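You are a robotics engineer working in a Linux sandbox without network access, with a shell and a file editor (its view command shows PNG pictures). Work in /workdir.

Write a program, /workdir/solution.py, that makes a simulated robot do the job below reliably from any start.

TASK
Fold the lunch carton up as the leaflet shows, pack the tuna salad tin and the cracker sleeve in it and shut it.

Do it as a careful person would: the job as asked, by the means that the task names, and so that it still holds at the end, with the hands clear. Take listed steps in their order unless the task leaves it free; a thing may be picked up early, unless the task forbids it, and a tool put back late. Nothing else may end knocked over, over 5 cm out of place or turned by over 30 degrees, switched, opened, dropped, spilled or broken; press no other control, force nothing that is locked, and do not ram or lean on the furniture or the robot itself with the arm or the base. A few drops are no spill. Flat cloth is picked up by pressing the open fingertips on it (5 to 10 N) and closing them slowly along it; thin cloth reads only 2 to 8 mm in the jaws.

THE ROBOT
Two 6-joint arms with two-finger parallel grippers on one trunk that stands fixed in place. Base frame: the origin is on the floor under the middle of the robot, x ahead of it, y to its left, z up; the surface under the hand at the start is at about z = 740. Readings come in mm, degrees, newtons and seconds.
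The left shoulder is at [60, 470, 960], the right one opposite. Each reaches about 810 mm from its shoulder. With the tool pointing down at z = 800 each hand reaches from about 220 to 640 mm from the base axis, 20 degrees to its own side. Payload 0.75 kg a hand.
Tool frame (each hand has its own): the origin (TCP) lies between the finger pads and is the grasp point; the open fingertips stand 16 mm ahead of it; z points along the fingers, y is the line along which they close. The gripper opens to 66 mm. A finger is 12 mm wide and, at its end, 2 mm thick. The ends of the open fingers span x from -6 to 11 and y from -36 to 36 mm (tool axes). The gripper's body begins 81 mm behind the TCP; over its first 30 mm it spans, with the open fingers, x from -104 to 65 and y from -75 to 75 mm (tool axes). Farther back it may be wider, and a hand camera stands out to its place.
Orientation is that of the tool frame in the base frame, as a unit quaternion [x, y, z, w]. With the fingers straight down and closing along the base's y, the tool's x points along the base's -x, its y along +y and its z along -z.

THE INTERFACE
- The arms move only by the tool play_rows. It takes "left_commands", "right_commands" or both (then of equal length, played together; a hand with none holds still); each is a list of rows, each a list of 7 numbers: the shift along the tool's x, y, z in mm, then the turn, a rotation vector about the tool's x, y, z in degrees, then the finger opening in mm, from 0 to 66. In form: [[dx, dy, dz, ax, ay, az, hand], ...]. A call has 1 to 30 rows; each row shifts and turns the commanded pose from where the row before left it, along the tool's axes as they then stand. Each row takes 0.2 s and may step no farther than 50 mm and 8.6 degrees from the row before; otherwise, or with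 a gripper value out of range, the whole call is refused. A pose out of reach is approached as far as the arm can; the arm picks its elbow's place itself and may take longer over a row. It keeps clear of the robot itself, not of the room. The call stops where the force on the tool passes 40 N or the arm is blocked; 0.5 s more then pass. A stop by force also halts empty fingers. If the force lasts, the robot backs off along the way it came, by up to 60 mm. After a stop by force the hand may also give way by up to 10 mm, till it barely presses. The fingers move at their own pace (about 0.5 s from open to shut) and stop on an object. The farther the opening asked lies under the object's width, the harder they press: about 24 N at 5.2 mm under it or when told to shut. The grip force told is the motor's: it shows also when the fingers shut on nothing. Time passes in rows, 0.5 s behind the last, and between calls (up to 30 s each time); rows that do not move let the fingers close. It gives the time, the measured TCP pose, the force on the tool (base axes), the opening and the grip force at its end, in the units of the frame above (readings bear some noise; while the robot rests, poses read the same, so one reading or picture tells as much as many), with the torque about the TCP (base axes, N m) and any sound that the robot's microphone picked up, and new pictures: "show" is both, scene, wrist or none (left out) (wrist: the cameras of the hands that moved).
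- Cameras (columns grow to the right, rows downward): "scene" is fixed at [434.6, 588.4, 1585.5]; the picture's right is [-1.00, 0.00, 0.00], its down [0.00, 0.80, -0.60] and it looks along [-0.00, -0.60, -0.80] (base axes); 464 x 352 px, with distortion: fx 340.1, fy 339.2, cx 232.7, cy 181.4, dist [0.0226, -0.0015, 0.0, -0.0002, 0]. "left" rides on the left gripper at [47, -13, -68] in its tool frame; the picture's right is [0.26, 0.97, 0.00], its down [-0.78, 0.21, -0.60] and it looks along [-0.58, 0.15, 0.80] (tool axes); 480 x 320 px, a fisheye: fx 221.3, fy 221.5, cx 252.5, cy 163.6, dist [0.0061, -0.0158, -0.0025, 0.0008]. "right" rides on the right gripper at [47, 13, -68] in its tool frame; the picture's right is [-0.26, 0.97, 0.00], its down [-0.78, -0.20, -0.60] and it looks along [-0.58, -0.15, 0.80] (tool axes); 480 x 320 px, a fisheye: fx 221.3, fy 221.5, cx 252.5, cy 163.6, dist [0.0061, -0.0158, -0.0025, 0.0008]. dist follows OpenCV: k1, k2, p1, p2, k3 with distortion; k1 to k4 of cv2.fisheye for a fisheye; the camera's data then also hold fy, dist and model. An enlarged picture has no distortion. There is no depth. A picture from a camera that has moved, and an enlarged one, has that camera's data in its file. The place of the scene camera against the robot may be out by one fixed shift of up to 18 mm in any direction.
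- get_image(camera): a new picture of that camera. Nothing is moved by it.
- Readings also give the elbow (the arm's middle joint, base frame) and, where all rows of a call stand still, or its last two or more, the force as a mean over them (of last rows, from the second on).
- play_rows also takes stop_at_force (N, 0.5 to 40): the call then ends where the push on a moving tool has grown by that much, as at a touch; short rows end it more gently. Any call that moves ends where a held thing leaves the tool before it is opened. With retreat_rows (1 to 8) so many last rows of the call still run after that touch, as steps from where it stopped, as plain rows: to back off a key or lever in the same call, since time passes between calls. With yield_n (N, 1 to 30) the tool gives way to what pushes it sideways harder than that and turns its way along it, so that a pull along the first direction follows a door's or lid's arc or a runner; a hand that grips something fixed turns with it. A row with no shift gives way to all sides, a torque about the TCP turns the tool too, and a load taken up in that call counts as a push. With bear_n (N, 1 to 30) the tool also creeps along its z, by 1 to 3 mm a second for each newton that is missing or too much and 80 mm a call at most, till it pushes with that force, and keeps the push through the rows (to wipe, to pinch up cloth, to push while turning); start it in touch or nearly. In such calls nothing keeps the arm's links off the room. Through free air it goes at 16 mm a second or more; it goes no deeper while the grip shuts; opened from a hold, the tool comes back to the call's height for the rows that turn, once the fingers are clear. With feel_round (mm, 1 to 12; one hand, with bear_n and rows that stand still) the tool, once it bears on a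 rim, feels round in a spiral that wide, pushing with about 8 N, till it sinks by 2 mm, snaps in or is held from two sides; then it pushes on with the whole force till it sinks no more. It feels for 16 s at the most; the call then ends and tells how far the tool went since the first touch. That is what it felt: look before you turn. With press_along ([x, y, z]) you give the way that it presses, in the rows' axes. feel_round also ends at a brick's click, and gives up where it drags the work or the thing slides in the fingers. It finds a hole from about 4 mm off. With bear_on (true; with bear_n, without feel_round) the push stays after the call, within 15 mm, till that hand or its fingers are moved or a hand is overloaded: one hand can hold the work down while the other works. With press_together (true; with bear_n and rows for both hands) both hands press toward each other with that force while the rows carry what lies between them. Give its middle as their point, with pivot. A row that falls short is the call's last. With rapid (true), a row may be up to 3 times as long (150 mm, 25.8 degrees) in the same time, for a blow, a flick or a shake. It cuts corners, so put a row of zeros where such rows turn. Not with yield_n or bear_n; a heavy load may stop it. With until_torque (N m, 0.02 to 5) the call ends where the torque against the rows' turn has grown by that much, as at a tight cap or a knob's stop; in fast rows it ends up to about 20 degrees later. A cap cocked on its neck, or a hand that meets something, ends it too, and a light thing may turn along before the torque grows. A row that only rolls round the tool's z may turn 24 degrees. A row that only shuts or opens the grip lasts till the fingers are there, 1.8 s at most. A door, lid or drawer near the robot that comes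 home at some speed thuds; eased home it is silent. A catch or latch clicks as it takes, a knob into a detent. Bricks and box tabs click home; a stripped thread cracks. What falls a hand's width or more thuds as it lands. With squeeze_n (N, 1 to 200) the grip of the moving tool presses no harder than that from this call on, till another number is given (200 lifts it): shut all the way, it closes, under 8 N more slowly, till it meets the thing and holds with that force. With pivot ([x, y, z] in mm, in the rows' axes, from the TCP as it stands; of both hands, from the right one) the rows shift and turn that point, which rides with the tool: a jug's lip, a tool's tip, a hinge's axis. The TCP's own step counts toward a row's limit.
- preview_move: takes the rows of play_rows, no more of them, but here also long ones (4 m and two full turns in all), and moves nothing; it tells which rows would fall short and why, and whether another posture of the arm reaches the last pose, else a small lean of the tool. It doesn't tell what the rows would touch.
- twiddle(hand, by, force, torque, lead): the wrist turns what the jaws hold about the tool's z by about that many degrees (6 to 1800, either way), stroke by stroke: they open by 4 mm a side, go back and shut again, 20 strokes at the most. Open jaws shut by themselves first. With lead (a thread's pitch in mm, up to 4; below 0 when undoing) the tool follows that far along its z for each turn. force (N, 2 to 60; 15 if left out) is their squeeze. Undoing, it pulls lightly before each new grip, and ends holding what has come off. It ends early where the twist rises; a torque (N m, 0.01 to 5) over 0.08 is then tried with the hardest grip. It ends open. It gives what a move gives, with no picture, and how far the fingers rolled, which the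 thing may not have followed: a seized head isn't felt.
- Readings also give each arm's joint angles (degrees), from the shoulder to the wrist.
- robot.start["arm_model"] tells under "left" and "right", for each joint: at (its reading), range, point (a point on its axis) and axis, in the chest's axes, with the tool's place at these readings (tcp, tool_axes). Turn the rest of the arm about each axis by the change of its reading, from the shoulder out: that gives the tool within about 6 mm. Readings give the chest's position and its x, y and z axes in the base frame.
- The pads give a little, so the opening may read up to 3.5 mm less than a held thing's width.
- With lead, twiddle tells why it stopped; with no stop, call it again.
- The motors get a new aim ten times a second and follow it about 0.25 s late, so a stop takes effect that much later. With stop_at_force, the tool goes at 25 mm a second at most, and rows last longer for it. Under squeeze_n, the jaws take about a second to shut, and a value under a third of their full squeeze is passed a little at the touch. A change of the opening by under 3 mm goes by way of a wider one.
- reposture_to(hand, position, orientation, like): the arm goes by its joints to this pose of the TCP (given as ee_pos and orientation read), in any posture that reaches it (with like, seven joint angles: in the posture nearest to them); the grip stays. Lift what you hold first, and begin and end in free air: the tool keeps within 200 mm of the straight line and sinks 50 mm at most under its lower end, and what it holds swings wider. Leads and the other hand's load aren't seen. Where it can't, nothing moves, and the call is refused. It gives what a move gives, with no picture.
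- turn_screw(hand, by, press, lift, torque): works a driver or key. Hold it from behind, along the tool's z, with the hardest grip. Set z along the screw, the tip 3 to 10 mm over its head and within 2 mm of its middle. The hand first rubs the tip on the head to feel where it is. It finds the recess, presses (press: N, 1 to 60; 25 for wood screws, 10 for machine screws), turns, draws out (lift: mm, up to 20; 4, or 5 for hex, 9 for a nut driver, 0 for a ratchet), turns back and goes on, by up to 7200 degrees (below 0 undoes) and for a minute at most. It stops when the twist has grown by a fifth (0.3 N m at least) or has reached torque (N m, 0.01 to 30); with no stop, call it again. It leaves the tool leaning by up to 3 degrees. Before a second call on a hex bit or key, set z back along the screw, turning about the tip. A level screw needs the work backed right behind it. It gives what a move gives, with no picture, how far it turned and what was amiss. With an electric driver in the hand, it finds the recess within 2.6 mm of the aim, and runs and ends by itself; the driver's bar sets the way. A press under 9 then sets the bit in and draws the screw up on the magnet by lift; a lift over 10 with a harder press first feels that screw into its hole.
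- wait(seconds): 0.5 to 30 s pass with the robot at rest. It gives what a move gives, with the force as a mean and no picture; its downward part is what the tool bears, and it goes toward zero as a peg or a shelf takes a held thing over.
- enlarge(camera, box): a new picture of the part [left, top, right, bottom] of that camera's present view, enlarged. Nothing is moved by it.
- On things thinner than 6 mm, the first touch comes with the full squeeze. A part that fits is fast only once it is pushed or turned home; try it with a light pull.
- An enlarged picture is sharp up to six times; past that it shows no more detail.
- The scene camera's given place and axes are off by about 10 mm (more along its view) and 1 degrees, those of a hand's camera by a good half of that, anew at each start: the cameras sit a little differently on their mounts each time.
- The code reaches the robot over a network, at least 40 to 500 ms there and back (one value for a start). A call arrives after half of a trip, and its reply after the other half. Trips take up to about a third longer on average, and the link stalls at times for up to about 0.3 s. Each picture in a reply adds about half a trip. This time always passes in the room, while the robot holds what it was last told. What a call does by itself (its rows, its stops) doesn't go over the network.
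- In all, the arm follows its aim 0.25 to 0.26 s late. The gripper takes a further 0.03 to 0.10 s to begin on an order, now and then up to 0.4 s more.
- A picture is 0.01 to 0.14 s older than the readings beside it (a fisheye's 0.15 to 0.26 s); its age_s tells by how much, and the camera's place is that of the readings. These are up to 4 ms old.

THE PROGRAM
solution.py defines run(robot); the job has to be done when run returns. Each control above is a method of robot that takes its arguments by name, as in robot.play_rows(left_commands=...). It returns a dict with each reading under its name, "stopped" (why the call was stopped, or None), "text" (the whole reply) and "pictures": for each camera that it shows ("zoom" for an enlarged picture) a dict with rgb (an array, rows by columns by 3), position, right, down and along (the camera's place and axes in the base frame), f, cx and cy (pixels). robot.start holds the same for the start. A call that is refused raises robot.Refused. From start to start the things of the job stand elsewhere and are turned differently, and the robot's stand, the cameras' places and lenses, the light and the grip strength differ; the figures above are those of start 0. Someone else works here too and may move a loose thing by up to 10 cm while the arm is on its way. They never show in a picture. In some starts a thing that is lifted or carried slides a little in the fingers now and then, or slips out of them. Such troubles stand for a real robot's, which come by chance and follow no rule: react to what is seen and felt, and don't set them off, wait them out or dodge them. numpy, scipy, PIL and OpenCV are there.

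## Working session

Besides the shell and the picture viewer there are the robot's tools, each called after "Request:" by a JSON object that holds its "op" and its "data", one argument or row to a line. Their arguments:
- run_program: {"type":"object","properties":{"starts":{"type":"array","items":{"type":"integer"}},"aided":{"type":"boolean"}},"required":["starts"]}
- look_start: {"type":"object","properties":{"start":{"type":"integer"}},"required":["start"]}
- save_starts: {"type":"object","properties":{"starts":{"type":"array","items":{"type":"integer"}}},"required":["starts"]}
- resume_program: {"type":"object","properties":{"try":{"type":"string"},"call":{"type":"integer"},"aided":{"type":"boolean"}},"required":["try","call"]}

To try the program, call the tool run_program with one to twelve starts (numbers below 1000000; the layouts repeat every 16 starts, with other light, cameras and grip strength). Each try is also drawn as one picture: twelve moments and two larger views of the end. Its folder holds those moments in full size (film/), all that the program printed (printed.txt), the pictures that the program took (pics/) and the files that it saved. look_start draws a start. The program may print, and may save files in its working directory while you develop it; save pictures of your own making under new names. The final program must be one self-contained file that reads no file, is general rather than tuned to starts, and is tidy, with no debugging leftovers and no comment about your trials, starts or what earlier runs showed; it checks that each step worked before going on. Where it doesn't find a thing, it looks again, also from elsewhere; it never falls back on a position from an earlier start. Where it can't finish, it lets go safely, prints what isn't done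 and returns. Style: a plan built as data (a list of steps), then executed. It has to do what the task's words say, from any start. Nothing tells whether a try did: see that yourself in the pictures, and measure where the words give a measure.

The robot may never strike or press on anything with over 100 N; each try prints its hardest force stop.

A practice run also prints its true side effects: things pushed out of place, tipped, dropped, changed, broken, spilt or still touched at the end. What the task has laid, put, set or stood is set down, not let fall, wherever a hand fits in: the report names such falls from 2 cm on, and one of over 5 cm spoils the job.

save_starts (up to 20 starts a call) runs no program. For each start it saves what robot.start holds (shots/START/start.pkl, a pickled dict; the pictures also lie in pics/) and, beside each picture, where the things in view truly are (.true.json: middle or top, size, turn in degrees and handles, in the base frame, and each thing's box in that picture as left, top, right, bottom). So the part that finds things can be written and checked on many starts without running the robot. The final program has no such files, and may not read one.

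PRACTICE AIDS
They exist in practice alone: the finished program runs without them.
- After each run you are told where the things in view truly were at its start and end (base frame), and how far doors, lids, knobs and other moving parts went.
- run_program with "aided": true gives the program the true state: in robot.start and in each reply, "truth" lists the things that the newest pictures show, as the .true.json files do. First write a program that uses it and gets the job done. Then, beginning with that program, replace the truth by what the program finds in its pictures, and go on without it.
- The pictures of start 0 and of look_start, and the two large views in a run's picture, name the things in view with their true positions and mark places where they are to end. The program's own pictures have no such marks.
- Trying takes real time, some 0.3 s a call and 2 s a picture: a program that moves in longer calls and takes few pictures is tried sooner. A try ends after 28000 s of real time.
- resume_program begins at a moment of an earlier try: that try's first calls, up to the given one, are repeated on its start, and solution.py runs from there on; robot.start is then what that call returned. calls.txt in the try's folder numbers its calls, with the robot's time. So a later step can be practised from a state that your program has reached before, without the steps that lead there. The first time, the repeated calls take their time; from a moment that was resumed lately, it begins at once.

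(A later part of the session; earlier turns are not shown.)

```bash
cd /workdir && cat src/a_geom.py src/b_carton.py
```

```text
import re
from collections import namedtuple
from contextlib import suppress

import cv2
import numpy as np
from scipy.optimize import minimize
from scipy.spatial import cKDTree
from scipy.spatial.transform import Rotation

TABLE = 740.0
HANDS = ("left", "right")
SIGN = {"left": 1, "right": -1}
OTHER = {"left": "right", "right": "left"}
X, Y, Z = np.eye(3)


class Trouble(Exception):
    """A step could not be carried out."""


# ---------------------------------------------------------------- geometry

def turn(axis, degrees):
    """Rotation matrix about a unit axis."""
    return cv2.Rodrigues(np.asarray(axis, float) * np.radians(degrees))[0]


def rotvec(matrix):
    """Rotation vector of a matrix, in degrees."""
    return Rotation.from_matrix(matrix).as_rotvec(degrees=True)


def unit(vector):
    return vector / (np.linalg.norm(vector, axis=-1, keepdims=True) + 1e-12)


def aim(azimuth, tilt, roll=0.0):
    """Tool axes with the fingers tilted from straight down toward an azimuth."""
    return turn(Z, azimuth) @ turn(Y, 180 - tilt) @ turn(Z, roll)


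# -------------------------------------------------------------- kinematics

UPPER_ARM, FOREARM, HAND = np.array([59.55, 0.0, 300.0]), 300.0, 199.7
JOINT_RANGE = np.array([[-175, 175], [-104, 70], [2, 178], [-175, 175], [-105, 126], [-175, 175]])


def shoulder(hand):
    return np.array([60.0, 470.0 * SIGN[hand], 960.0])


def forward(hand, q):
    """TCP, tool axes, and a point and an axis for each joint."""
    base = turn(Z, q[0])
    elbow = shoulder(hand) + base @ turn(Y, q[1]) @ UPPER_ARM
    fore = base @ turn(Y, q[1] + q[2] - 90) @ turn(X, q[3])
    wrist = elbow + FOREARM * fore[:, 0]
    tool = fore @ turn(Y, q[4]) @ turn(X, q[5]) @ turn(Y, 90)
    points = np.array([shoulder(hand), shoulder(hand), elbow, wrist, wrist, wrist])
    axes = np.array([Z, base[:, 1], base[:, 1], fore[:, 0], fore[:, 1], tool[:, 2]])
    return wrist + HAND * tool[:, 2], tool, points, axes


def inverse(hand, tcp, tool):
    """Joint angles for every roll of the forearm, and by how many degrees the tool then points astray."""
    d = tcp - HAND * tool[:, 2] - shoulder(hand)
    upper, far = np.linalg.norm(UPPER_ARM), np.linalg.norm(d)
    if far > upper + FOREARM - 2:
        raise Trouble(f"the {hand} hand can't reach {tcp.round()}")
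    rise = np.arcsin(d[2] / far)
    at_shoulder = np.arccos((upper ** 2 + far ** 2 - FOREARM ** 2) / (2 * upper * far))
    at_wrist = np.arccos((FOREARM ** 2 + far ** 2 - upper ** 2) / (2 * FOREARM * far))
    swing = np.degrees(np.arctan2(d[1], d[0]))
    lift = np.degrees(np.arctan2(UPPER_ARM[2], UPPER_ARM[0]) - rise - at_shoulder)
    dip = np.degrees(at_wrist - rise)
    m = (turn(Z, swing) @ turn(Y, dip)).T @ tool @ turn(Y, -90)
    roll = np.radians(np.arange(-172, 173))[:, None]
    across, upward = np.cos(roll) * m[1] + np.sin(roll) * m[2], np.cos(roll) * m[2] - np.sin(roll) * m[1]
    bend = np.arctan2(-upward[:, :1], m[0, 0])
    upward = np.sin(bend) * m[0] + np.cos(bend) * upward
    wrist = np.degrees(np.c_[roll, bend, np.arctan2(upward[:, 1], upward[:, 2])])
    return np.c_[np.tile([swing, lift, dip + 90 - lift], (len(roll), 1)), wrist], np.degrees(abs(across[:, 0]))


def pose_of(reply, hand):
    return (np.array(reply[hand + "_ee_pos"], float),
            Rotation.from_quat(reply[hand + "_orientation"]).as_matrix())


def joints_of(reply, hand):
    """The read joint angles, counted the same way round for both arms and refined by the read TCP."""
    q = np.array(reply[hand + "_joint angles"], float)[[0, 1, 3, 4, 5, 6]]
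    q[[0, 3, 5]] *= -SIGN[hand]
    tcp, _, points, axes = forward(hand, q)
    q[:3] += np.degrees(np.linalg.lstsq(np.cross(axes[:3], tcp - points[:3]).T,
                                        pose_of(reply, hand)[0] - tcp, rcond=0.05)[0])
    return q


# ------------------------------------------------------------ carton model
# Carton frame: u toward the lid, v to the left, z up from the table, origin under the floor's middle.

HALF_CARD = 1.45
WALL_U, SIDE_V, EAR_V, WING_V, WALL_HEIGHT, LID_LENGTH = 48.9, 83.3, 80.0, 72.0, 63.5, 94.0


def carton_panels():
    """For each panel: parent, a point of its crease, the crease's axis and its flat outline."""
    def both_sides(half):
        return half + [(u, -v) for u, v in reversed(half)]

    panels = {
        "floor": (None, (0, 0), Y, both_sides([(-48.9, 83.3), (48.9, 83.3)])),
        "front": ("floor", (-48.9, 0), Y, both_sides(
            [(-101, 3), (-105.5, 9), (-111.1, 10.5), (-111.1, 80), (-48.9, 80)])),
        "back": ("floor", (48.9, 0), -Y, both_sides([(48.9, 80), (112.4, 80)])),
        "lid": ("back", (112.4, 0), -Y, both_sides([(112.4, 72), (206.4, 72)])),
        "tuck": ("lid", (206.4, 0), -Y, both_sides(
            [(206.4, 67.5), (241, 67.4), (249.2, 65.7), (256.1, 61.1), (261, 54.3), (263.1, 46)])),
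    }
    ear = [(52.3, 80), (52.5, 120), (56, 124.1), (94, 124.1), (108.4, 99), (109.8, 80)]
    for side, s in SIGN.items():
        flaps = {
            "front ear": ("front", 80, [(-u, v) for u, v in ear]),
            "back ear": ("back", 80, ear),
            "outer": ("floor", 83.3, [(-48.9, 83.3), (-49.6, 88), (-50.2, 146.4),
                                      (50.2, 146.4), (49.6, 88), (48.9, 83.3)]),
            "top": (side + " outer", 146.4, [(-46, 146.4), (-46, 153.1), (46, 153.1), (46, 146.4)]),
            "inner": (side + " top", 153.1, [(-46, 153.1), (-43.5, 212.3), (-11, 212.3), (-9, 217),
                                             (9, 217), (11, 212.3), (43.5, 212.3), (46, 153.1)]),
            "wing": ("lid", 72, [(115, 72), (117, 84), (123.7, 97), (137, 112.1),
                                 (154.5, 125.2), (181, 125.2), (200, 72)]),
        }
        for name, (parent, crease, outline) in flaps.items():
            panels[side + " " + name] = (parent, (0, s * crease), s * X, [(u, s * v) for u, v in outline])
    return panels


PANELS = carton_panels()
NAMES = list(PANELS)
PARENT = [NAMES.index(p[0]) if p[0] else -1 for p in PANELS.values()]
CREASE_POINT = np.array([[*p[1], HALF_CARD] for p in PANELS.values()])
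CREASE_AXIS = np.array([p[2] for p in PANELS.values()])


def blank_cells(flat):
    """Row and column of flat points in the half-millimetre map of the blank."""
    cell = np.clip(np.rint((np.asarray(flat)[..., :2] + [150, 250]) * 2), 0, 999).astype(np.int32)
    return cell[..., 1], cell[..., 0]


def blank_map():
    """Map of the flat blank that holds each panel's number plus one."""
    labels = np.zeros((1000, 1000), np.uint8)
    for k, panel in enumerate(PANELS.values()):
        cv2.fillPoly(labels, [np.stack(blank_cells(panel[3])[::-1], 1)], k + 1)
    return labels


def carried_by():
    """Entry [k, j] tells whether folding crease j moves panel k."""
    table = np.eye(len(NAMES))
    for k, parent in enumerate(PARENT[1:], 1):
        table[k] += table[parent]
    return table


BLANK = blank_map()
CARRIED = carried_by()


def edge_samples():
    """Points along the panels' outlines: panel, flat place, tangent, outward normal, neighbour."""
    lines = []
    for k, panel in enumerate(PANELS.values()):
        outline = np.array(panel[3], np.float32)
        if cv2.contourArea(outline, True) < 0:
            outline = outline[::-1]
        lines += [(k, a, b, False) for a, b in zip(outline, np.roll(outline, -1, 0))]
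    for s in (1, -1):
        lines += [(0, s * np.array([10.5, 74.3]), s * np.array([-10.5, 74.3]), True),
                  (0, s * np.array([-10.5, 79.1]), s * np.array([10.5, 79.1]), True)]
    samples = []
    for k, a, b, slot in lines:
        length, along = np.linalg.norm(b - a), unit(b - a)
        out = np.array([along[1], -along[0]])
        for s in np.linspace(2.5, length - 2.5, int(length / 4)) if length > 7 else ():
            point = a + s * along
            beside = -1 if slot else int(BLANK[blank_cells(point + 1.1 * out)]) - 1
            samples.append((k, [*point, HALF_CARD], [*along, 0], [*out, 0], beside))
    return [np.array(column) for column in zip(*samples)]


EDGE_PANEL, EDGE_POINT, EDGE_ALONG, EDGE_OUT, EDGE_BESIDE = edge_samples()
EDGE_CREASE = np.where(EDGE_BESIDE < 0, 0, np.maximum(EDGE_PANEL, EDGE_BESIDE))


def panel_frames(angles, axes=np.eye(3), origin=np.zeros(3)):
    """Rotation and shift that take each panel from the flat blank to its folded place."""
    folds = Rotation.from_rotvec(CREASE_AXIS * np.radians(angles)[:, None]).as_matrix()
    rotations, shifts = [axes], [origin]
    for k, parent in enumerate(PARENT[1:], 1):
        rotations.append(rotations[parent] @ folds[k])
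        shifts.append(shifts[parent] + (rotations[parent] - rotations[k]) @ CREASE_POINT[k])
    return np.array(rotations), np.array(shifts)


def hidden_by_card(points, owners, eye, rotations, shifts):
    """Whether a panel other than its owner lies between each point and the eye."""
    start = (points[None] - shifts[:, None]) @ rotations
    ray = unit(eye - points)[None] @ rotations
    far = (HALF_CARD - start[..., 2]) / np.where(abs(ray[..., 2]) < 1e-6, 1e-6, ray[..., 2])
    panel = np.arange(len(NAMES))[:, None]
    hit = BLANK[blank_cells(start + far[..., None] * ray)] == panel + 1
    return (hit & (far > 1.0) & (panel != owners[None])).any(0)


def visible_edges(eye, folds, rotations, shifts):
    """Panel, place, tangent and outward normal of the edge points that the eye can see."""
    axes, fold = rotations[EDGE_PANEL], folds[EDGE_CREASE]
    point, along, out = (np.einsum("nij,nj->ni", axes, v) for v in (EDGE_POINT, EDGE_ALONG, EDGE_OUT))
    point += shifts[EDGE_PANEL]
    face = np.sign(((eye - point) * axes[..., 2]).sum(1, keepdims=True))
    point += HALF_CARD * face * (axes[..., 2] - np.clip(fold / 90, -1, 1)[:, None] * out)
    seen = (EDGE_BESIDE < 0) | (abs(fold) > 30)
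    seen[seen] = ~hidden_by_card(point[seen], EDGE_PANEL[seen], eye, rotations, shifts)
    return EDGE_PANEL[seen], point[seen], along[seen], out[seen]
```

```bash
cd /workdir && cat src/c_vision.py
```

```text
# ------------------------------------------------------------------ vision
# One state vector holds all that is estimated: for each arm its joint offsets, its camera's mount and its
# base; the scene camera's error; the carton's x, y and heading; and the angle of every crease.

ARM = {"left": slice(0, 15), "right": slice(15, 30)}
SCENE, PLACE, FOLDS = slice(30, 36), slice(36, 39), slice(39, 39 + len(NAMES))
ARM_DOUBT = [0.7, 0.6, 0.6, 2.2, 2.2, 2.2, 5, 5, 5, 0.4, 0.4, 0.4, 4, 4, 4]
CAMERA_DOUBT = 2 * ARM_DOUBT + [12, 12, 14, 1, 1, 1]
VIEW_DOUBT = np.array([0.5, 0.5, 0.5, 0.12, 0.12, 0.12])
BEARINGS = 12
ALL_PANELS = np.ones(len(NAMES), bool)


def sample(image, pixels):
    grid = pixels.reshape(len(pixels), -1, 2).astype(np.float32)
    return cv2.remap(image, grid[..., 0], grid[..., 1], cv2.INTER_LINEAR).reshape(*pixels.shape[:-1], -1)


def blur(image, width):
    return cv2.GaussianBlur(image, (0, 0), width)


def twists(axes, pivots, origin):
    """Shift of the origin and turn for one degree about each axis, as columns."""
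    return np.r_[np.radians(np.cross(axes, origin - pivots)).T, axes.T]


def free_twists(axes, pivot, origin):
    """The same for a body that may shift along three axes and turn about them."""
    return np.c_[np.r_[axes, np.zeros((3, 3))], twists(axes.T, pivot, origin)]


def edge_strength(slopes, normal, raised):
    """How clearly card ends here: by its tint against the table and, where it is raised, by any shading."""
    across = slopes[..., 0::2] * normal[..., :1] + slopes[..., 1::2] * normal[..., 1:]
    askew = abs(slopes[..., 0::2] * normal[..., 1:] - slopes[..., 1::2] * normal[..., :1])
    return np.maximum(np.maximum(-across[..., 0] - 0.5 * askew[..., 0], 0) / 0.015,
                      raised * (abs(across[..., 1]) - askew[..., 1]) / 0.02)


class View:
    """A picture, the joint angles that it was taken at, and its crisp edges outside the robot's own parts."""

    def __init__(self, camera, picture, joints=None):
        self.camera, self.picture, self.joints = camera, picture, joints
        self.eye = np.array(picture["position"], float)
        self.axes = np.c_[picture["right"], picture["down"], picture["along"]]
        self.colour = np.log(blur(picture["rgb"].astype(np.float32), 0.7) + 12)
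        red, green, blue = cv2.split(self.colour)
        robot = (red - blue < 0.3) & (red < 4.8)
        robot = cv2.morphologyEx(robot.astype(np.uint8), cv2.MORPH_OPEN, np.ones((6, 6)))
        self.clear = cv2.erode(1 - robot, np.ones((9, 9)), borderValue=0).astype(np.float32)
        slopes = np.dstack([cv2.Sobel(channel, -1, *way) * self.clear / 8
                            for channel in (3 * green - 2 * red, green) for way in ((1, 0), (0, 1))])
        self.slopes = np.clip(slopes - blur(slopes, 3), np.minimum(slopes, 0), np.maximum(slopes, 0))
        self.maps = np.array([[self.edge_map(2 * np.pi * k / BEARINGS, raised) for k in range(BEARINGS)]
                              for raised in (0, 1)])

    def edge_map(self, bearing, raised):
        """At half size: how much more of an edge with this normal lies near each pixel than around it."""
        strength = edge_strength(self.slopes, np.float32([np.cos(bearing), np.sin(bearing)]), raised) ** 2
        strength = cv2.pyrDown(strength / (1 + strength))
        return np.pad((blur(strength, 0.9) - blur(strength, 5))[1:-1, 1:-1], 1)

    def pixels(self, local):
        """Where points given in the camera's axes show."""
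        lens = self.picture
        k = lens.get("dist", np.zeros(5))
        radius = np.hypot(local[..., :1], local[..., 1:2]) + 1e-6
        if lens.get("model") == "fisheye":
            spread = np.minimum(np.arctan2(radius, local[..., 2:]), 1.5)
            spread = spread * np.polyval([*k[::-1], 1], spread ** 2)
        else:
            spread = radius / np.maximum(local[..., 2:], 1)
            spread = spread * np.polyval([k[4], k[1], k[0], 1], spread ** 2)
        return local[..., :2] * (spread / radius) * [lens["f"], lens.get("fy", lens["f"])] + [lens["cx"], lens["cy"]]

    def support(self, pixels, normal, raised):
        """The edge maps' values at these pixels."""
        bearing = np.rint(np.arctan2(normal[:, 1], normal[:, 0]) * BEARINGS / 2 / np.pi).astype(int)
        cell = np.clip(np.rint(pixels / 2).astype(int), 0, np.array(self.maps.shape[:1:-1]) - 1)
        return self.maps[raised.astype(int), bearing % BEARINGS, cell[..., 1], cell[..., 0]]


def carton_frame(state):
    x, y, heading = state[PLACE]
    return turn(Z, heading), np.array([x, y, TABLE])


def camera_of(view, state):
    """True place and axes of a view's camera, and how each state entry moves the carton against it."""
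    origin, motion = carton_frame(state)[1], np.zeros((6, len(state)))
    motion[:, PLACE] = np.eye(6)[:, [0, 1, 5]]
    if view.camera == "scene":
        motion[:, SCENE] = -free_twists(np.eye(3), view.eye, origin)
        return view.eye + state[SCENE][:3], turn(state[SCENE][3:], 1) @ view.axes, motion
    offsets, mount_shift, mount_turn, base = np.split(state[ARM[view.camera]], [6, 9, 12])
    read_tcp, read_tool = forward(view.camera, view.joints)[:2]
    tcp, tool, points, axes = forward(view.camera, view.joints + offsets)
    eye = tcp + base + tool @ ((view.eye - read_tcp) @ read_tool + mount_shift)
    motion[:, ARM[view.camera]] = -np.c_[twists(axes, points + base, origin),
                                         free_twists(tool, eye, origin), np.eye(6, 3)]
    return eye, tool @ turn(mount_turn, 1) @ read_tool.T @ view.axes, motion


class Outline:
    """The carton's edges as they should show in a view."""

    def __init__(self, view, state):
        self.view, self.origin = view, carton_frame(state)[1]
        self.eye, self.axes, self.motion = camera_of(view, state)
        self.frames = panel_frames(state[FOLDS], *carton_frame(state))
        edges = visible_edges(self.eye, state[FOLDS], *self.frames)
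        far = np.linalg.norm(edges[1] - self.eye, axis=1) > 70
        self.panel, self.point, along, out = (column[far] for column in edges)
        self.pixel = self.project(self.point)
        along, out = (self.project(self.point + way) - self.pixel for way in (along, out))
        self.tangent = unit(along)
        self.normal = self.tangent[:, ::-1] * [1, -1]
        self.normal *= np.sign((out * self.normal).sum(1, keepdims=True))
        self.spacing = 4 * np.linalg.norm(along, axis=1)
        self.length = np.minimum(self.spacing / 3, 1)
        self.raised, self.clear = self.point[:, 2] > TABLE + 8, sample(view.clear, self.pixel)[:, 0]

    def project(self, points):
        return self.view.pixels((points - self.eye) @ self.axes)

    def strengths(self, steps):
        """How strong an edge the picture shows so many pixels across each edge point."""
        line = self.pixel[:, None] + steps[:, None] * self.normal[:, None]
        slopes = sum(sample(self.view.slopes, line + k * self.tangent[:, None]) for k in (-3, -1, 1, 3)) / 4
        return edge_strength(slopes, self.normal[:, None], self.raised[:, None])

    def score(self, panels):
        """How well the picture bears out these panels' edges; edges that cover each other count once."""
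        other = cKDTree(self.pixel).query(self.pixel, min(12, len(self.pixel)))[1]
        across, along, alike = (abs(np.einsum("nki,ni->nk", vectors, way)) for vectors, way in (
            (self.pixel[other] - self.pixel[:, None], self.normal),
            (self.pixel[other] - self.pixel[:, None], self.tangent), (self.tangent[other], self.tangent)))
        crowd = ((across < 2.5) * (alike > 0.9) * np.maximum(8 - along, 0) * self.spacing[other]).sum(1) / 64
        odds = self.strengths(np.linspace(-1.5, 1.5, 4)).max(1) ** 2
        return (odds / (1.5 + odds) - 0.4 * self.clear) @ (panels[self.panel] * self.length / np.maximum(crowd, 1))

    def scores(self, changes, panels):
        """Scores of the given panels after each of many changes of the state that fold nothing."""
        pick = np.flatnonzero(panels[self.panel])[::3]
        twist = changes @ self.motion.T
        turns = Rotation.from_rotvec(twist[:, 3:], degrees=True).as_matrix()
        moved = (self.point[pick] - self.origin) @ turns.transpose(0, 2, 1) + self.origin + twist[:, None, :3]
        return self.view.support(self.project(moved), self.normal[pick], self.raised[pick]) @ self.length[pick]

    def offsets(self, width):
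        """How far across each edge point the picture's edge lies, and how surely there is one."""
        steps = np.linspace(-3 * width - 1, 3 * width + 1, 19)
        odds = self.strengths(steps) ** 3
        odds = odds / (1 + odds * width ** 3 / 200) * np.exp(-steps ** 2 / 2 / width ** 2) * (steps[1] - steps[0])
        total = odds.sum(1) + 1e-9
        return odds @ steps / total, total / (total + 3)

    def agreement(self):
        """Length of the edges that are found where they should be, and of all that are in clear view."""
        offset, sure = self.offsets(1.2)
        return np.array([sure * (abs(offset) < 1.5), self.clear]) @ self.length

    def equations(self, width, panels):
        """Normal equations for the change of state that takes the outline to the picture's edges."""
        offset, sure = self.offsets(width)
        weight = panels[self.panel] * self.length * sure / (1 + (2 * offset / width) ** 2) / width ** 2
        slope = np.stack([((self.project(self.point + 0.1 * way) - self.pixel) * self.normal).sum(1) / 0.1
                          for way in np.eye(3)], 1)
        by_twist = np.c_[slope, np.radians(np.cross(self.point - self.origin, slope))]
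        rotations, shifts = self.frames
        creases = twists(np.einsum("nij,nj->ni", rotations, CREASE_AXIS),
                         np.einsum("nij,nj->ni", rotations, CREASE_POINT) + shifts, self.origin)
        rows = by_twist @ self.motion
        rows[:, FOLDS] = by_twist @ creases * CARRIED[self.panel]
        slack = by_twist @ free_twists(np.eye(3), self.eye, self.origin) * VIEW_DOUBT
        weighed = weight[:, None] * rows
        weighed -= weight[:, None] * slack @ np.linalg.solve(slack.T * weight @ slack + np.eye(6), slack.T @ weighed)
        return weighed.T @ rows, weighed.T @ offset


def total_score(views, state, panels=ALL_PANELS):
    return sum(Outline(view, state).score(panels) for view in views)


def refine(views, state, prior, covariance, widths, panels=ALL_PANELS):
    """Draws the outline onto the pictures' edges, ever more narrowly; gives the state and its covariance."""
    for width in widths:
        information, pull = map(sum, zip(*(Outline(view, state).equations(width, panels) for view in views)))
        posterior = covariance @ np.linalg.inv(np.eye(len(state)) + information @ covariance)
        state = prior + posterior @ (1.3 * pull + information @ (state - prior))
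    return state, posterior


def best_places(views, state, covariance, draws, panels, count):
    """The best few of many states drawn around this one, with the folds left as they are."""
    random, outlines = np.random.default_rng(0), [Outline(view, state) for view in views]
    values, vectors = np.linalg.eigh(covariance[:FOLDS.start, :FOLDS.start])
    spread = np.pad((vectors * np.sqrt(abs(values)))[:, values > 1e-6].T, ((0, 0), (0, len(NAMES))))

    def drawn(centre, reach, size):
        changes = centre + random.uniform(-reach, reach, (size, len(spread))) @ spread
        scores = sum(outline.scores(changes, panels) for outline in outlines)
        return scores.max(), changes[scores.argmax()]

    found = [drawn(drawn(0, 2, 400)[1], 4 / draws ** (1 / 3), 100) for _ in range(draws // 400)]
    return [state + change for _, change in sorted(found, key=lambda pair: -pair[0])[:count]]


def best_folds(views, state, searches):
    """The state with one crease after the other at the angle in its range that suits the pictures best."""
    for crease, (low, high) in searches:
        options = np.tile(state, (int((high - low) / 3) + 2, 1))
        options[1:, FOLDS.start + crease] = np.linspace(low, high, len(options) - 1)
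        state = max(options, key=lambda option: total_score(views, option))
    return state


class World:
    """What is known of the arms' errors and of the carton."""

    def __init__(self):
        self.state = np.zeros(FOLDS.stop)
        self.state[PLACE] = 360, 0, 0
        self.ranges = np.zeros((len(NAMES), 2))

    def tool(self, hand, q):
        errors = self.state[ARM[hand]]
        tcp, axes = forward(hand, q + errors[:6])[:2]
        return tcp + errors[12:], axes

    def postures(self, hand, tcp, axes):
        errors = self.state[ARM[hand]]
        q, astray = inverse(hand, tcp - errors[12:], axes)
        return q - errors[:6], astray

    def assume(self, ranges):
        """Takes creases to stand in these ranges."""
        for name, limits in ranges.items():
            self.ranges[NAMES.index(name)], self.state[FOLDS][NAMES.index(name)] = limits, np.mean(limits)

    def agreement(self, views, state):
        found, shown = sum(Outline(view, state).agreement() for view in views)
        return found / max(shown, 40)

    def calibrate(self, views):
        """Learns the arms' and cameras' errors from pictures of the flat blank; gives the views that fit."""
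        doubt = np.diag(np.r_[CAMERA_DOUBT, 20, 20, 2, np.zeros(len(NAMES))] ** 2)
        state, covariance, fitting = self.state, doubt, []
        for view in 2 * views:
            if view not in fitting:
                starts = [state] + best_places([view], state, covariance, 4000, ALL_PANELS, 4)
                fits = [refine([view], start, state, covariance, (5, 4, 3, 3, 2, 2, 1.5, 1.2)) for start in starts]
                fit = max(fits, key=lambda fit: total_score([view], fit[0]))
                if self.agreement([view], fit[0]) > 0.4:
                    state, covariance = fit
                    fitting.append(view)
        if fitting:
            self.state = refine(fitting, state, self.state, doubt, (2, 1.5, 1.2, 1.2, 1.2))[0]
        return fitting

    def locate(self, views, reach, expected):
        """Finds the carton within reach mm. Its creases stay in their ranges, but for those that were just worked
        on and are expected in new ones. Gives the state, the ranges from now on, and how well the pictures agree.
        """
        worked, ranges = [NAMES.index(name) for name in expected], self.ranges.copy()
        hoped, firm = np.reshape(list(expected.values()), (-1, 2)), ~CARRIED[:, worked].any(1)

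        def belief():
            doubts = np.r_[np.zeros(PLACE.start), reach / 2, reach / 2, reach / 5, np.ptp(ranges, 1) / 6]
            return np.r_[self.state[:FOLDS.start], ranges.mean(1)], np.diag(doubts ** 2)

        def partly_folded(share):
            start = state.copy()
            start[FOLDS][worked] += share * (hoped.mean(1) - start[FOLDS][worked])
            return best_folds(views, start, [(crease, (-21, 120)) for crease in worked])

        starts = best_places(views, self.state, belief()[1], max(1200, int(5 * reach ** 2)), firm, 3)
        fits = [refine(views, start, *belief(), (3, 2, 1.5), firm)[0] for start in [self.state] + starts]
        state = max(fits, key=lambda fit: total_score(views, fit, firm))
        state = best_folds(views, state, [(k, ranges[k]) for k in np.flatnonzero(firm & (np.ptp(ranges, 1) > 15))])
        state = max(map(partly_folded, (1, 0.5, 0)[:2 * len(worked) - 1]), key=lambda fit: total_score(views, fit))
        for crease, (low, high) in zip(worked, hoped):
            angle = state[FOLDS][crease]
            ranges[crease] = (low, high) if low - 5 < angle < high + 5 else (angle - 10, angle + 10)
        state = refine(views, state, *belief(), (3, 2, 2, 1.5, 1.2, 1.2))[0]
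        return state, ranges, self.agreement(views, state)


Item = namedtuple("Item", "name size blue")
TIN, SLEEVE = Item("tuna salad tin", (82, 52, 18), True), Item("cracker sleeve", (80, 48, 18), False)


def likeness(view, item):
    """For each pixel: 1 on the item's colour, -1 on wood or card, about 0 on pale print, glare and the robot."""
    red, green, blue = cv2.split(view.colour)
    wood = (view.clear > 0) & (red - blue > 0.3)
    yellow, ruddy, light = (channel - np.median(channel[wood]) for channel in (green - blue, red - green, green))
    glare = np.clip(light + ruddy - 0.15, 0, 0.45)
    orange = np.minimum(yellow - 0.17 + glare / 2, light + 0.9)
    own = np.clip((blue - red - 0.3 if item.blue else orange) / 0.08, -1, 1)
    pale = np.clip(np.minimum(light - 0.2, -2 * ruddy - 0.05) / 0.08, -1, 0.2)
    like = np.maximum(own, pale)
    return np.where(like > 0, like, like * view.clear)


def box_outline(view, camera, item, axes, centre):
    """Silhouette of an item in a view."""
    grid = np.stack(np.meshgrid(*[np.linspace(-0.5, 0.5, n) for n in (7, 5, 2)]), -1).reshape(-1, 3)
    points = (grid * item.size) @ axes.T + centre
    return cv2.convexHull(view.pixels((points - camera[0]) @ camera[1]).astype(np.float32))[:, 0]


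def fit_box(view, camera, item, placed, start):
    """The numbers for which placed(numbers) covers the item's pixels best, and how well it does (to 1)."""
    sums = np.cumsum(likeness(view, item), axis=1)

    def cover(numbers):
        corners = box_outline(view, camera, item, *placed(numbers))
        sides = np.roll(corners, -1, 0) - corners
        points = corners[:, None] + np.linspace(0.05, 0.95, 10)[:, None] * sides[:, None] - [0.5, 0]
        points[..., 0] = np.minimum(points[..., 0], sums.shape[1] - 1)
        return sample(sums, points)[..., 0].mean(1) @ sides[:, 1], cv2.contourArea(corners) + 1

    best = minimize(lambda numbers: -cover(numbers)[0], start, method="Nelder-Mead",
                    options={"initial_simplex": start + 5 * np.eye(4, 3), "xatol": 0.1, "fatol": 1}).x
    return best, np.divide(*cover(best))


def item_lying(view, camera, item, height, middle, reach):
    """x, y and heading of an item that lies at this height within reach of the middle, and how sure that is."""
    span = np.arange(-reach - 60, reach + 60, 3.0)
    ground = np.stack(np.meshgrid(span + middle[0], span + middle[1], [height + item.size[2] / 2]), -1)[:, :, 0]
    plan = sample(likeness(view, item), view.pixels((ground - camera[0]) @ camera[1]))[..., 0]
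    stencil = np.stack(np.meshgrid(*2 * [np.arange(-60, 61, 3.0)]), -1)
    options = []
    for heading in range(-90, 90, 10):
        outside = (abs(stencil @ turn(Z, heading)[:2, :2]) - np.array(item.size[:2]) / 2).max(-1)
        _, match, _, (column, row) = cv2.minMaxLoc(
            cv2.matchTemplate(plan, np.float32(1.5 * (outside < 0) - 0.5 * (outside < 15)), cv2.TM_CCORR))
        options.append((match, *ground[row + 20, column + 20, :2], heading))
    return fit_box(view, camera, item, lambda n: (turn(Z, n[2]), [*n[:2], ground[0, 0, 2]]), max(options)[1:])
```

```bash
cd /workdir && cat src/d_motion.py; cat dev1.py
```

```text
# ------------------------------------------------------------------ motion

FINGERTIP = np.array([2.0, 0.0, 16.0])
JOINT_LAG = np.array([0.25, 0.65, 0.41, 0.18, 0.05, 0.4])      # degrees that friction holds a joint back
JOINT_SAG = np.array([0.0, 0.17, 0.25, 0.9, 0.45, 0.0])        # degrees per N m of the arm's own weight
JOINT_STIFFNESS = np.array([1.7, 4.6, 4.1, 1.6, 1.7, 0.18])    # N m per degree
OPEN = 66.0


def sag(hand, q):
    """How far the joints droop under the arm's weight."""
    _, axes, points, joint_axes = forward(hand, q)
    torques = np.cross(joint_axes, points[3] + 47 * axes[:, 2] - points) @ (-9.3 * Z)
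    torques[1] += np.cross(joint_axes[1], points[2] - points[1]) @ (-8.9 * Z)
    return JOINT_SAG * torques / 1000


class Pose:
    """Point between the fingertips, tool axes, finger opening and the force to push with."""

    def __init__(self, tip, axes, gap, push=(0, 0, 0)):
        self.tip, self.axes, self.gap, self.push = np.array(tip, float), axes, gap, np.array(push, float)

    def but(self, shift=(0, 0, 0), gap=None, push=(0, 0, 0)):
        return Pose(self.tip + shift, self.axes, self.gap if gap is None else gap, push)

    def back(self, distance, gap=None):
        return self.but(-distance * self.axes[:, 2], gap)

    def toward(self, other, share):
        axes = self.axes @ turn(rotvec(self.axes.T @ other.axes), share)
        return Pose(self.tip + share * (other.tip - self.tip), axes, other.gap,
                    self.push + share * (other.push - self.push))


class Arms:
    """Moves the fingertips to true poses, allowing for the arms' errors and their joints' lag."""

    def __init__(self, robot, world):
        self.robot, self.world, self.reply = robot, world, robot.start
        self.command, self.aimed, self.goal, self.entry, self.rolls, self.holds = {}, {}, {}, {}, {}, {}
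        self.lead = {hand: np.zeros(6) for hand in HANDS}
        self.trim = {hand: np.zeros(6) for hand in HANDS}
        self.gap = {hand: min(OPEN, self.opening(hand)) for hand in HANDS}
        self.clicked = False
        self.anchor()
        self.drop_goals()

    def joints(self, hand):
        return joints_of(self.reply, hand)

    def opening(self, hand):
        return self.reply[hand + "_finger_gap"]

    def pose(self, hand):
        tcp, axes = self.world.tool(hand, self.joints(hand))
        return Pose(tcp + axes @ FINGERTIP, axes, self.gap[hand])

    def miss(self, hand):
        return self.pose(hand).tip - self.goal[hand].tip

    def note(self, reply):
        self.reply = reply
        self.clicked |= "click" in reply["text"]

    def wait(self, seconds):
        self.note(self.robot.wait(seconds=seconds))

    def anchor(self):
        """Commands the present poses outright, so that later rows count from known ones."""
        for hand in HANDS:
            q = self.joints(hand)
            tcp, axes = self.command[hand] = forward(hand, q - sag(hand, q))[:2]
            with suppress(self.robot.Refused):
                self.note(self.robot.reposture_to(
                    hand=hand, position=tcp.tolist(), orientation=Rotation.from_matrix(axes).as_quat().tolist(),
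                    like=list(self.reply[hand + "_joint angles"])))

    def drop_goals(self):
        self.entry.clear()
        for hand in HANDS:
            self.aimed[hand], self.goal[hand], self.rolls[hand] = self.joints(hand), self.pose(hand), JOINT_RANGE[3]

    def ways(self, hand, poses):
        """For each pose, the joint angles along the straight way to it.

        Of all the wrist's courses, this is the calmest: where the wrist is almost straight, the tool points a
        little astray rather than the forearm swinging round.
        """
        free = hand in self.entry
        q = self.entry.pop(hand, self.aimed[hand])[None]
        cost, layers, ends = np.zeros(1), [], [0]
        for begin, end in zip([self.goal[hand], *poses], poses):
            length = np.linalg.norm(rotvec(begin.axes.T @ end.axes)) / 10 + np.linalg.norm(end.tip - begin.tip) / 80
            for share in np.linspace(0, 1, 2 if free else int(length) + 2)[1:]:
                pose, last = begin.toward(end, share), q
                q, astray = self.world.postures(hand, pose.tip - pose.axes @ FINGERTIP, pose.axes)
                roll, spin = (abs(q[:, None, k] - last[:, k]) for k in (3, 5))
                total = cost + (np.maximum(roll, spin) / 2 if free else 0.03 * roll ** 2 + 1e6 * (spin > 180))
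                room = np.minimum(q - JOINT_RANGE[:, 0], JOINT_RANGE[:, 1] - q)
                cost = (total.min(1) + astray ** 2 + np.maximum(35 - room[:, 3:].min(1), 0) * (4 if free else 1)
                        + 1e6 * ((room.min(1) < 0) | (astray > 14)))
                layers.append((q, total.argmin(1)))
            free = False
            ends.append(len(layers))
        cost += 2 * astray ** 2 + 5 * abs(q[:, 3] - np.clip(q[:, 3], *self.rolls[hand]))
        if cost.min() > 1e6:
            raise Trouble(f"the {hand} hand can't work at {poses[-1].tip.round()}")
        track, best = [self.aimed[hand]], cost.argmin()
        for q, links in reversed(layers):
            track.insert(1, q[best])
            best = links[best]
        return [np.array(track[first:last + 1]) for first, last in zip(ends, ends[1:])]

    def choose_wrist(self, hand, *poses):
        """Picks the wrist's posture for work through these poses; it changes over on the way to its next pose."""
        if abs(self.joints(hand) - self.aimed[hand]).max() > 45:
            self.aimed[hand] = self.joints(hand)
        self.entry[hand], self.rolls[hand] = self.aimed[hand], JOINT_RANGE[3]
        track = np.vstack(self.ways(hand, poses))[1:]
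        self.entry[hand], self.rolls[hand] = track[0], (track[:, 3].min() - 35, track[:, 3].max() + 35)

    def stations(self, hand, way, begin, end, count):
        """Joint angles and poses that take the tip along a straight line while the wrist goes its way."""
        for share in np.arange(1, count + 1) / count:
            pose = begin.toward(end, share)
            q = np.array([np.interp(share, np.linspace(0, 1, len(way)), angles) for angles in way.T])
            for _ in range(4):
                tcp, axes = self.world.tool(hand, q)
                points, joint_axes = forward(hand, q)[2:]
                levers = np.cross(joint_axes[:3], pose.tip - points[:3]).T
                q[:3] += np.degrees(np.linalg.solve(levers, pose.tip - tcp - axes @ FINGERTIP))
            yield q, pose

    def row(self, hand, q, pose):
        """The row that commands these joint angles, plus what it takes to push as the pose asks."""
        self.lead[hand] = np.clip(self.lead[hand] + 4 * (q - self.aimed[hand]), -JOINT_LAG, JOINT_LAG)
        tcp, axes, points, joint_axes = forward(hand, q)
        torques = np.cross(joint_axes, tcp + axes @ FINGERTIP - points) @ pose.push / 1000
        tcp, axes = forward(hand, q + self.lead[hand] + self.trim[hand] - sag(hand, q)
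                            + torques / JOINT_STIFFNESS)[:2]
        last_tcp, last_axes = self.command[hand]
        self.command[hand], self.aimed[hand], self.goal[hand] = (tcp, axes), q, pose
        if abs(pose.gap - self.gap[hand]) > 3:
            self.gap[hand] = min(pose.gap, OPEN)
        return [float(x) for x in (*((tcp - last_tcp) @ last_axes), *rotvec(last_axes.T @ axes), self.gap[hand])]

    def play(self, tracks, **options):
        """Plays the hands' stations. Card that slides out of the fingers stops a call, but not the move."""
        while any(tracks.values()):
            rows = {hand + "_commands": [self.row(hand, *station) for station in track[:30]]
                    for hand, track in tracks.items()}
            size = np.array(list(rows.values()))
            rapid = (np.linalg.norm(size[..., :3], axis=-1).max() > 49
                     or np.linalg.norm(size[..., 3:6], axis=-1).max() > 8.5)
            self.note(self.robot.play_rows(**rows, **options, **({"rapid": True} if rapid else {})))
            slid = re.search(r"stopped in row (\d+).*left the tool", self.reply["text"])
            short = max(map(float, re.findall(r"short by ([\d.]+) mm", self.reply["text"])), default=0)
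            if short and max(np.linalg.norm(self.miss(hand)) for hand in tracks) > 20:
                short = np.inf
            lost = [hold for hand, hold in self.holds.items() if hold != "press" and self.opening(hand) < 0.8]
            if self.reply["stopped"] or short > 12 or lost:
                reason = f"the {lost[0]} slipped out of the fingers" if lost else self.reply["stopped"] or "out of reach"
                self.anchor()
                if lost or not slid:
                    self.drop_goals()
                    raise Trouble(reason)
            tracks = {hand: track[min(int(slid[1]), len(track) - 1) if slid else 30:] for hand, track in tracks.items()}
            if slid:
                count = max(map(len, tracks.values()))
                tracks = {hand: tracks.get(hand, count * [(self.aimed[hand], self.goal[hand])]) for hand in HANDS}

    def move(self, paths, step=35.0, **options):
        """Moves hands through their poses, the n-th poses of both together, by step mm a row."""
        length = max(map(len, paths.values()))
        legs, tracks = {}, {hand: [] for hand in paths}
        for hand, path in paths.items():
            path = [*path, *length * path[-1:]][:length]
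            legs[hand] = list(zip(self.ways(hand, path), [self.goal[hand], *path], path))
        for together in zip(*legs.values()):
            count = max(max(np.linalg.norm(end.tip - begin.tip) / step, abs(np.diff(way.T)).max() * (len(way) - 1) / 7)
                        for way, begin, end in together)
            for hand, leg in zip(paths, together):
                tracks[hand] += self.stations(hand, *leg, int(count) + 1)
        self.play(tracks, **options)

    def go(self, hand, *poses, **options):
        self.move({hand: poses}, **options)

    def travel(self, poses):
        """Takes hands through free air to a pose each."""
        for hand, pose in poses.items():
            self.choose_wrist(hand, pose)
        if poses:
            self.move({hand: [pose] for hand, pose in poses.items()})

    def settle(self, hand):
        """Nudges a free hand on until it reads at its goal."""
        for _ in range(3):
            if np.linalg.norm(self.miss(hand)) < 1:
                break
            error = self.aimed[hand] - self.joints(hand)
            onward = np.sign(error) == np.sign(self.lead[hand])
            turning = ~onward & (abs(error) > 0.12)
            self.trim[hand] = (self.trim[hand] + error * onward) * ~turning
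            self.lead[hand][turning] = (np.sign(error) * JOINT_LAG)[turning]
            self.play({hand: [(self.aimed[hand], self.goal[hand])]})
        self.trim[hand] = np.zeros(6)


# ---- development wrapper
import pickle,base64,sys,traceback,time,zlib
np.set_printoptions(precision=1,suppress=True,linewidth=200)
OPT=__OPT__
CKPT=__CKPT__
SH={'front':'F','back':'B','lid':'L','tuck':'T'}
def sh(n): return SH.get(n) or ''.join(w[0] for w in n.split())
TN={'front':'front wall','back':'back wall','lid':'lid','tuck':'tuck flap'}
for _h in HANDS: TN.update({f'{_h} {a}':f'{_h} {b}' for a,b in (('front ear','front ear'),('back ear','back ear'),('outer','outer wall'),('top','wall top'),('inner','inner wall'),('wing','lid wing'))})
def log(*a):
    with open('log.txt','a') as f: print(*a,file=f)
def save(name,x):
    with open(name,'ab') as f: pickle.dump(x,f)
class Spy:
    def __init__(s,r): s.r=r;s.start=r.start;s.Refused=r.Refused;s.n=0;s.T={};s.t=0
    def __getattr__(s,k):
        def f(**kw):
            s.n+=1
            try: r=getattr(s.r,k)(**kw)
            except s.Refused as e: log('  REFUSED',k,str(e)[:150]);raise
            s.T.update({t['name']:t for t in r.get('truth',[])} if r.get('pictures') else {});s.t=r.get('time',s.t)
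            ex=[l.replace('out of reach, approached as far as the arm can','OOR')[:150 if 'reach' in l else 70] for l in r['text'].split('\n') if not l.startswith(('time','left_','right_','chest')) and 'joints allow' not in l and 'stops so' not in l]
            if ex and (k in('play_rows','wait') or 'heard' in r['text']): log('   TEXT',s.n,where(),ex)
            return r
        return f
def where():
    f=sys._getframe(2)
    while f.f_back and f.f_code.co_name in ('f','play','move','go','settle','braced','look','_look','wait','view','_move','_view'): f=f.f_back
    return f'{f.f_code.co_name}:{f.f_lineno-f.f_code.co_firstlineno}'
def true_state(job):
    T=job.robot.T;x=np.full(FOLDS.stop,np.nan)
    M={'front wall':(-48.9,0),'back wall':(48.9,0),'left outer wall':(0,83.3),'right outer wall':(0,-83.3)}
    a=[complex(*v) for k,v in M.items() if 'lunch carton '+k in T];b=[complex(*T['lunch carton '+k]['pivot'][:2]) for k in M if 'lunch carton '+k in T]
    if 'lunch carton' in T:
        t=T['lunch carton'];a+=[30,-30];b+=[complex(*t['centre'][:2])+k*np.exp(1j*np.radians((t['yaw']+180)%180-90)) for k in (30,-30)]
    if len(a)>1:
        a=np.array(a);b=np.array(b);w=((b-b.mean())*(a-a.mean()).conj()).sum();w/=abs(w);o=b.mean()-w*a.mean()
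        g=getattr(job,'gauge',(1,0));o=o*g[0]+g[1];x[PLACE]=o.real,o.imag,np.degrees(np.angle(w*g[0]))
    for n,t in TN.items():
        if 'lunch carton '+t in T: x[FOLDS][NAMES.index(n)]=T['lunch carton '+t]['now']
    return x
_locate=World.locate
def locate(w,views,reach,exp):
    job=JOB[0];t0=time.process_time();out=_locate(w,views,reach,exp);st,_,ag=out;doubts=45*np.isin(NAMES,list(exp));x=true_state(job)
    if views[0].camera!='scene' and not hasattr(job,'gauge') and not np.isnan(x[36]):
        g=np.exp(1j*np.radians(st[38]-x[38]));job.gauge=g,complex(*st[36:38])-g*complex(*x[36:38]);x=true_state(job)
    save('looks.pkl',dict(n=job.robot.n,where=where(),step=STEP[0],prior=w.state.copy(),reach=reach,doubts=doubts,exp=exp,ranges=w.ranges.copy(),est=st,truth=x,views=[(v.camera,v.picture,v.joints) for v in views],tilt=job.robot.T.get('lunch carton',{}).get('tilt')))
    e=st-x;fs=[]
    for k,n in enumerate(NAMES):
        t,m=x[FOLDS][k],st[FOLDS][k]
        if doubts[k]>6 or abs(t-m)>5 or n in SH and abs(m)>4 or abs(t-LAST.get(n,0))>5: fs.append(f'{sh(n)}={m:.0f}'+('' if abs(t-m)<2 else f'({t:.0f})'))
        if t==t: LAST[n]=t
    log('  LOOK',job.robot.n,st[PLACE],'err',e[PLACE],'ag %.2f'%ag,'tilt',job.robot.T.get('lunch carton',{}).get('tilt'),*fs,'WIDE'*(reach>50))
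    if OPT.get('override') and views[0].camera!='scene': return (np.where(np.isnan(x),st,x),out[1],1)
    return out
World.locate=locate;LAST={};JOB=[];STEP=['']
_look=Job.look
def look(s,*a,**k): s.robot.T={};return _look(s,*a,**k)
Job.look=look
_vw=Job.view
def _view(s,h):
    v=_vw(s,h)
    if sys._getframe(1).f_code.co_name not in('look','<listcomp>'): save('views.pkl',dict(n=s.robot.n,where=where(),step=STEP[0],state=s.world.state.copy(),view=(h,v.picture,v.joints),T=dict(s.robot.T),gauge=getattr(s,'gauge',(1,0)),gap=s.opening(h)))
    return v
Job.view=_view
_sight=sight_item
def sight_item(job,item,*a):
    job.robot.T={};p=_sight(job,item,*a);t=job.robot.T.get(item.name);e=''
    if t:
        g=getattr(job,'gauge',(1,0));o=complex(*t['centre'][:2])*g[0]+g[1];e=np.array([o.real,o.imag,(t['yaw']+90)%180-90,t['centre'][2],t['tilt']])
    log('  ITEM',job.robot.n,item.name[:4],p,e);return p
_mv=Arms.move
def _move(s,paths,*a,**k):
    if where() in OPT.get('split','').split(','):
        while max(map(len,paths.values()))>2:
            _mv(s,{h:p[:2] for h,p in paths.items()},*a,**k);peek(s,*paths);log('      miss',*[x for h in paths for x in(s.miss(h)@turn(Z,s.heading),s.opening(h))]);paths={h:p[2:] or p[-1:] for h,p in paths.items()}
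    _mv(s,paths,*a,**k)
    for h in paths:
        R=turn(Z,s.heading);m=s.miss(h)@R
        with open('moves.txt','a') as f: print(s.robot.n,where(),h[0],'at',(s.pose(h).tip-s.at(0,0,0))@R,'miss',m,'F',np.array(s.reply[h+'_contact_force'])@R,'g',s.opening(h),'BRANCH'*int(abs(s.joints(h)[3]-s.aimed[h][3])>45),file=f)
    w=where()
    if any(w.startswith(p) for p in OPT.get('peek',())): peek(s,*paths)
Arms.move=_move
def peek(job,*hs):
    job.robot.T={}
    for h in (OPT.get('cam') or hs[:1]): job.robot.get_image(camera=h)
    x=true_state(job);log('   PEEK',job.robot.n,where(),x[PLACE],job.robot.T.get('lunch carton',{}).get('tilt'),*[f'z{sh(n)}={job.robot.T["lunch carton "+TN[n]]["centre"][2]-740:.0f}' for n in NAMES if (n[-5:] in('inner','outer') and 'raise_side' in where() or n[-4:] in('tuck','wing','back') and 'raise_back' in where()) and 'lunch carton '+TN[n] in job.robot.T],*[f'{sh(n)}={t:.1f}' for n,t in zip(NAMES,x[FOLDS]) if abs(t-LAST.get(n,0))>2 or 'pinch' in where() and t>5 and n[-3:] in('top','ner','ter')]);LAST.update({n:t for n,t in zip(NAMES,x[FOLDS]) if abs(t-LAST.get(n,0))>2})
_print=print
def print(*a,**k):
    if 'file' in k: _print(*a,**k)
    else: log('PRINT',*a)
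KEEP='command aimed goal lead trim roll gap clicks holds middle gauge reply'.split()
def run(robot):
    try: run_(robot)
    except Exception: log("FAILED",traceback.format_exc()[-900:])
def run_(robot):
    robot=Spy(robot);first=0
    if CKPT:
        c=pickle.loads(zlib.decompress(base64.b64decode(CKPT)));job=Job.__new__(Job);job.robot=robot;job.world=World();job.world.state=c.pop('state');job.world.ranges=c.pop('ranges');robot.n=c.pop('n');first=[s.name for s in PLAN].index(c.pop('step'));LAST.update(c.pop('last'))
        job.__dict__.update(c);job.goal={h:Pose(*g) for h,g in c['goal'].items()};job.way_down={h:[Pose(*p) for p in w] for h,w in c['way_down'].items()}
    else: job=Job(robot)
    JOB.append(job)
    for step in PLAN[first:]:
        c={k:v for k,v in job.__dict__.items() if k not in('robot','world')};c['goal']={h:(p.tip,p.axes,p.gap,p.push) for h,p in job.goal.items()};c['way_down']={h:[(p.tip,p.axes,p.gap) for p in w] for h,w in job.way_down.items()};c['picked']=set(map(tuple,job.picked));c['reply']={k:v for k,v in job.reply.items() if k not in('pictures','truth')}
        save('ckpt.pkl',dict(c,state=job.world.state,ranges=job.world.ranges,n=robot.n,step=step.name,last=LAST));STEP[0]=step.name
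        log('STEP',step.name,robot.n,robot.t)
        if OPT.get('until') and OPT['until'] in step.name: return
        if OPT.get('once'):
            try: carry_out(job,step)
            except Trouble as e: log('FAILED',e);return
        elif not attempt(job,step): log('FAILED',step.name);return
    log('DONE',robot.n,robot.t)
```

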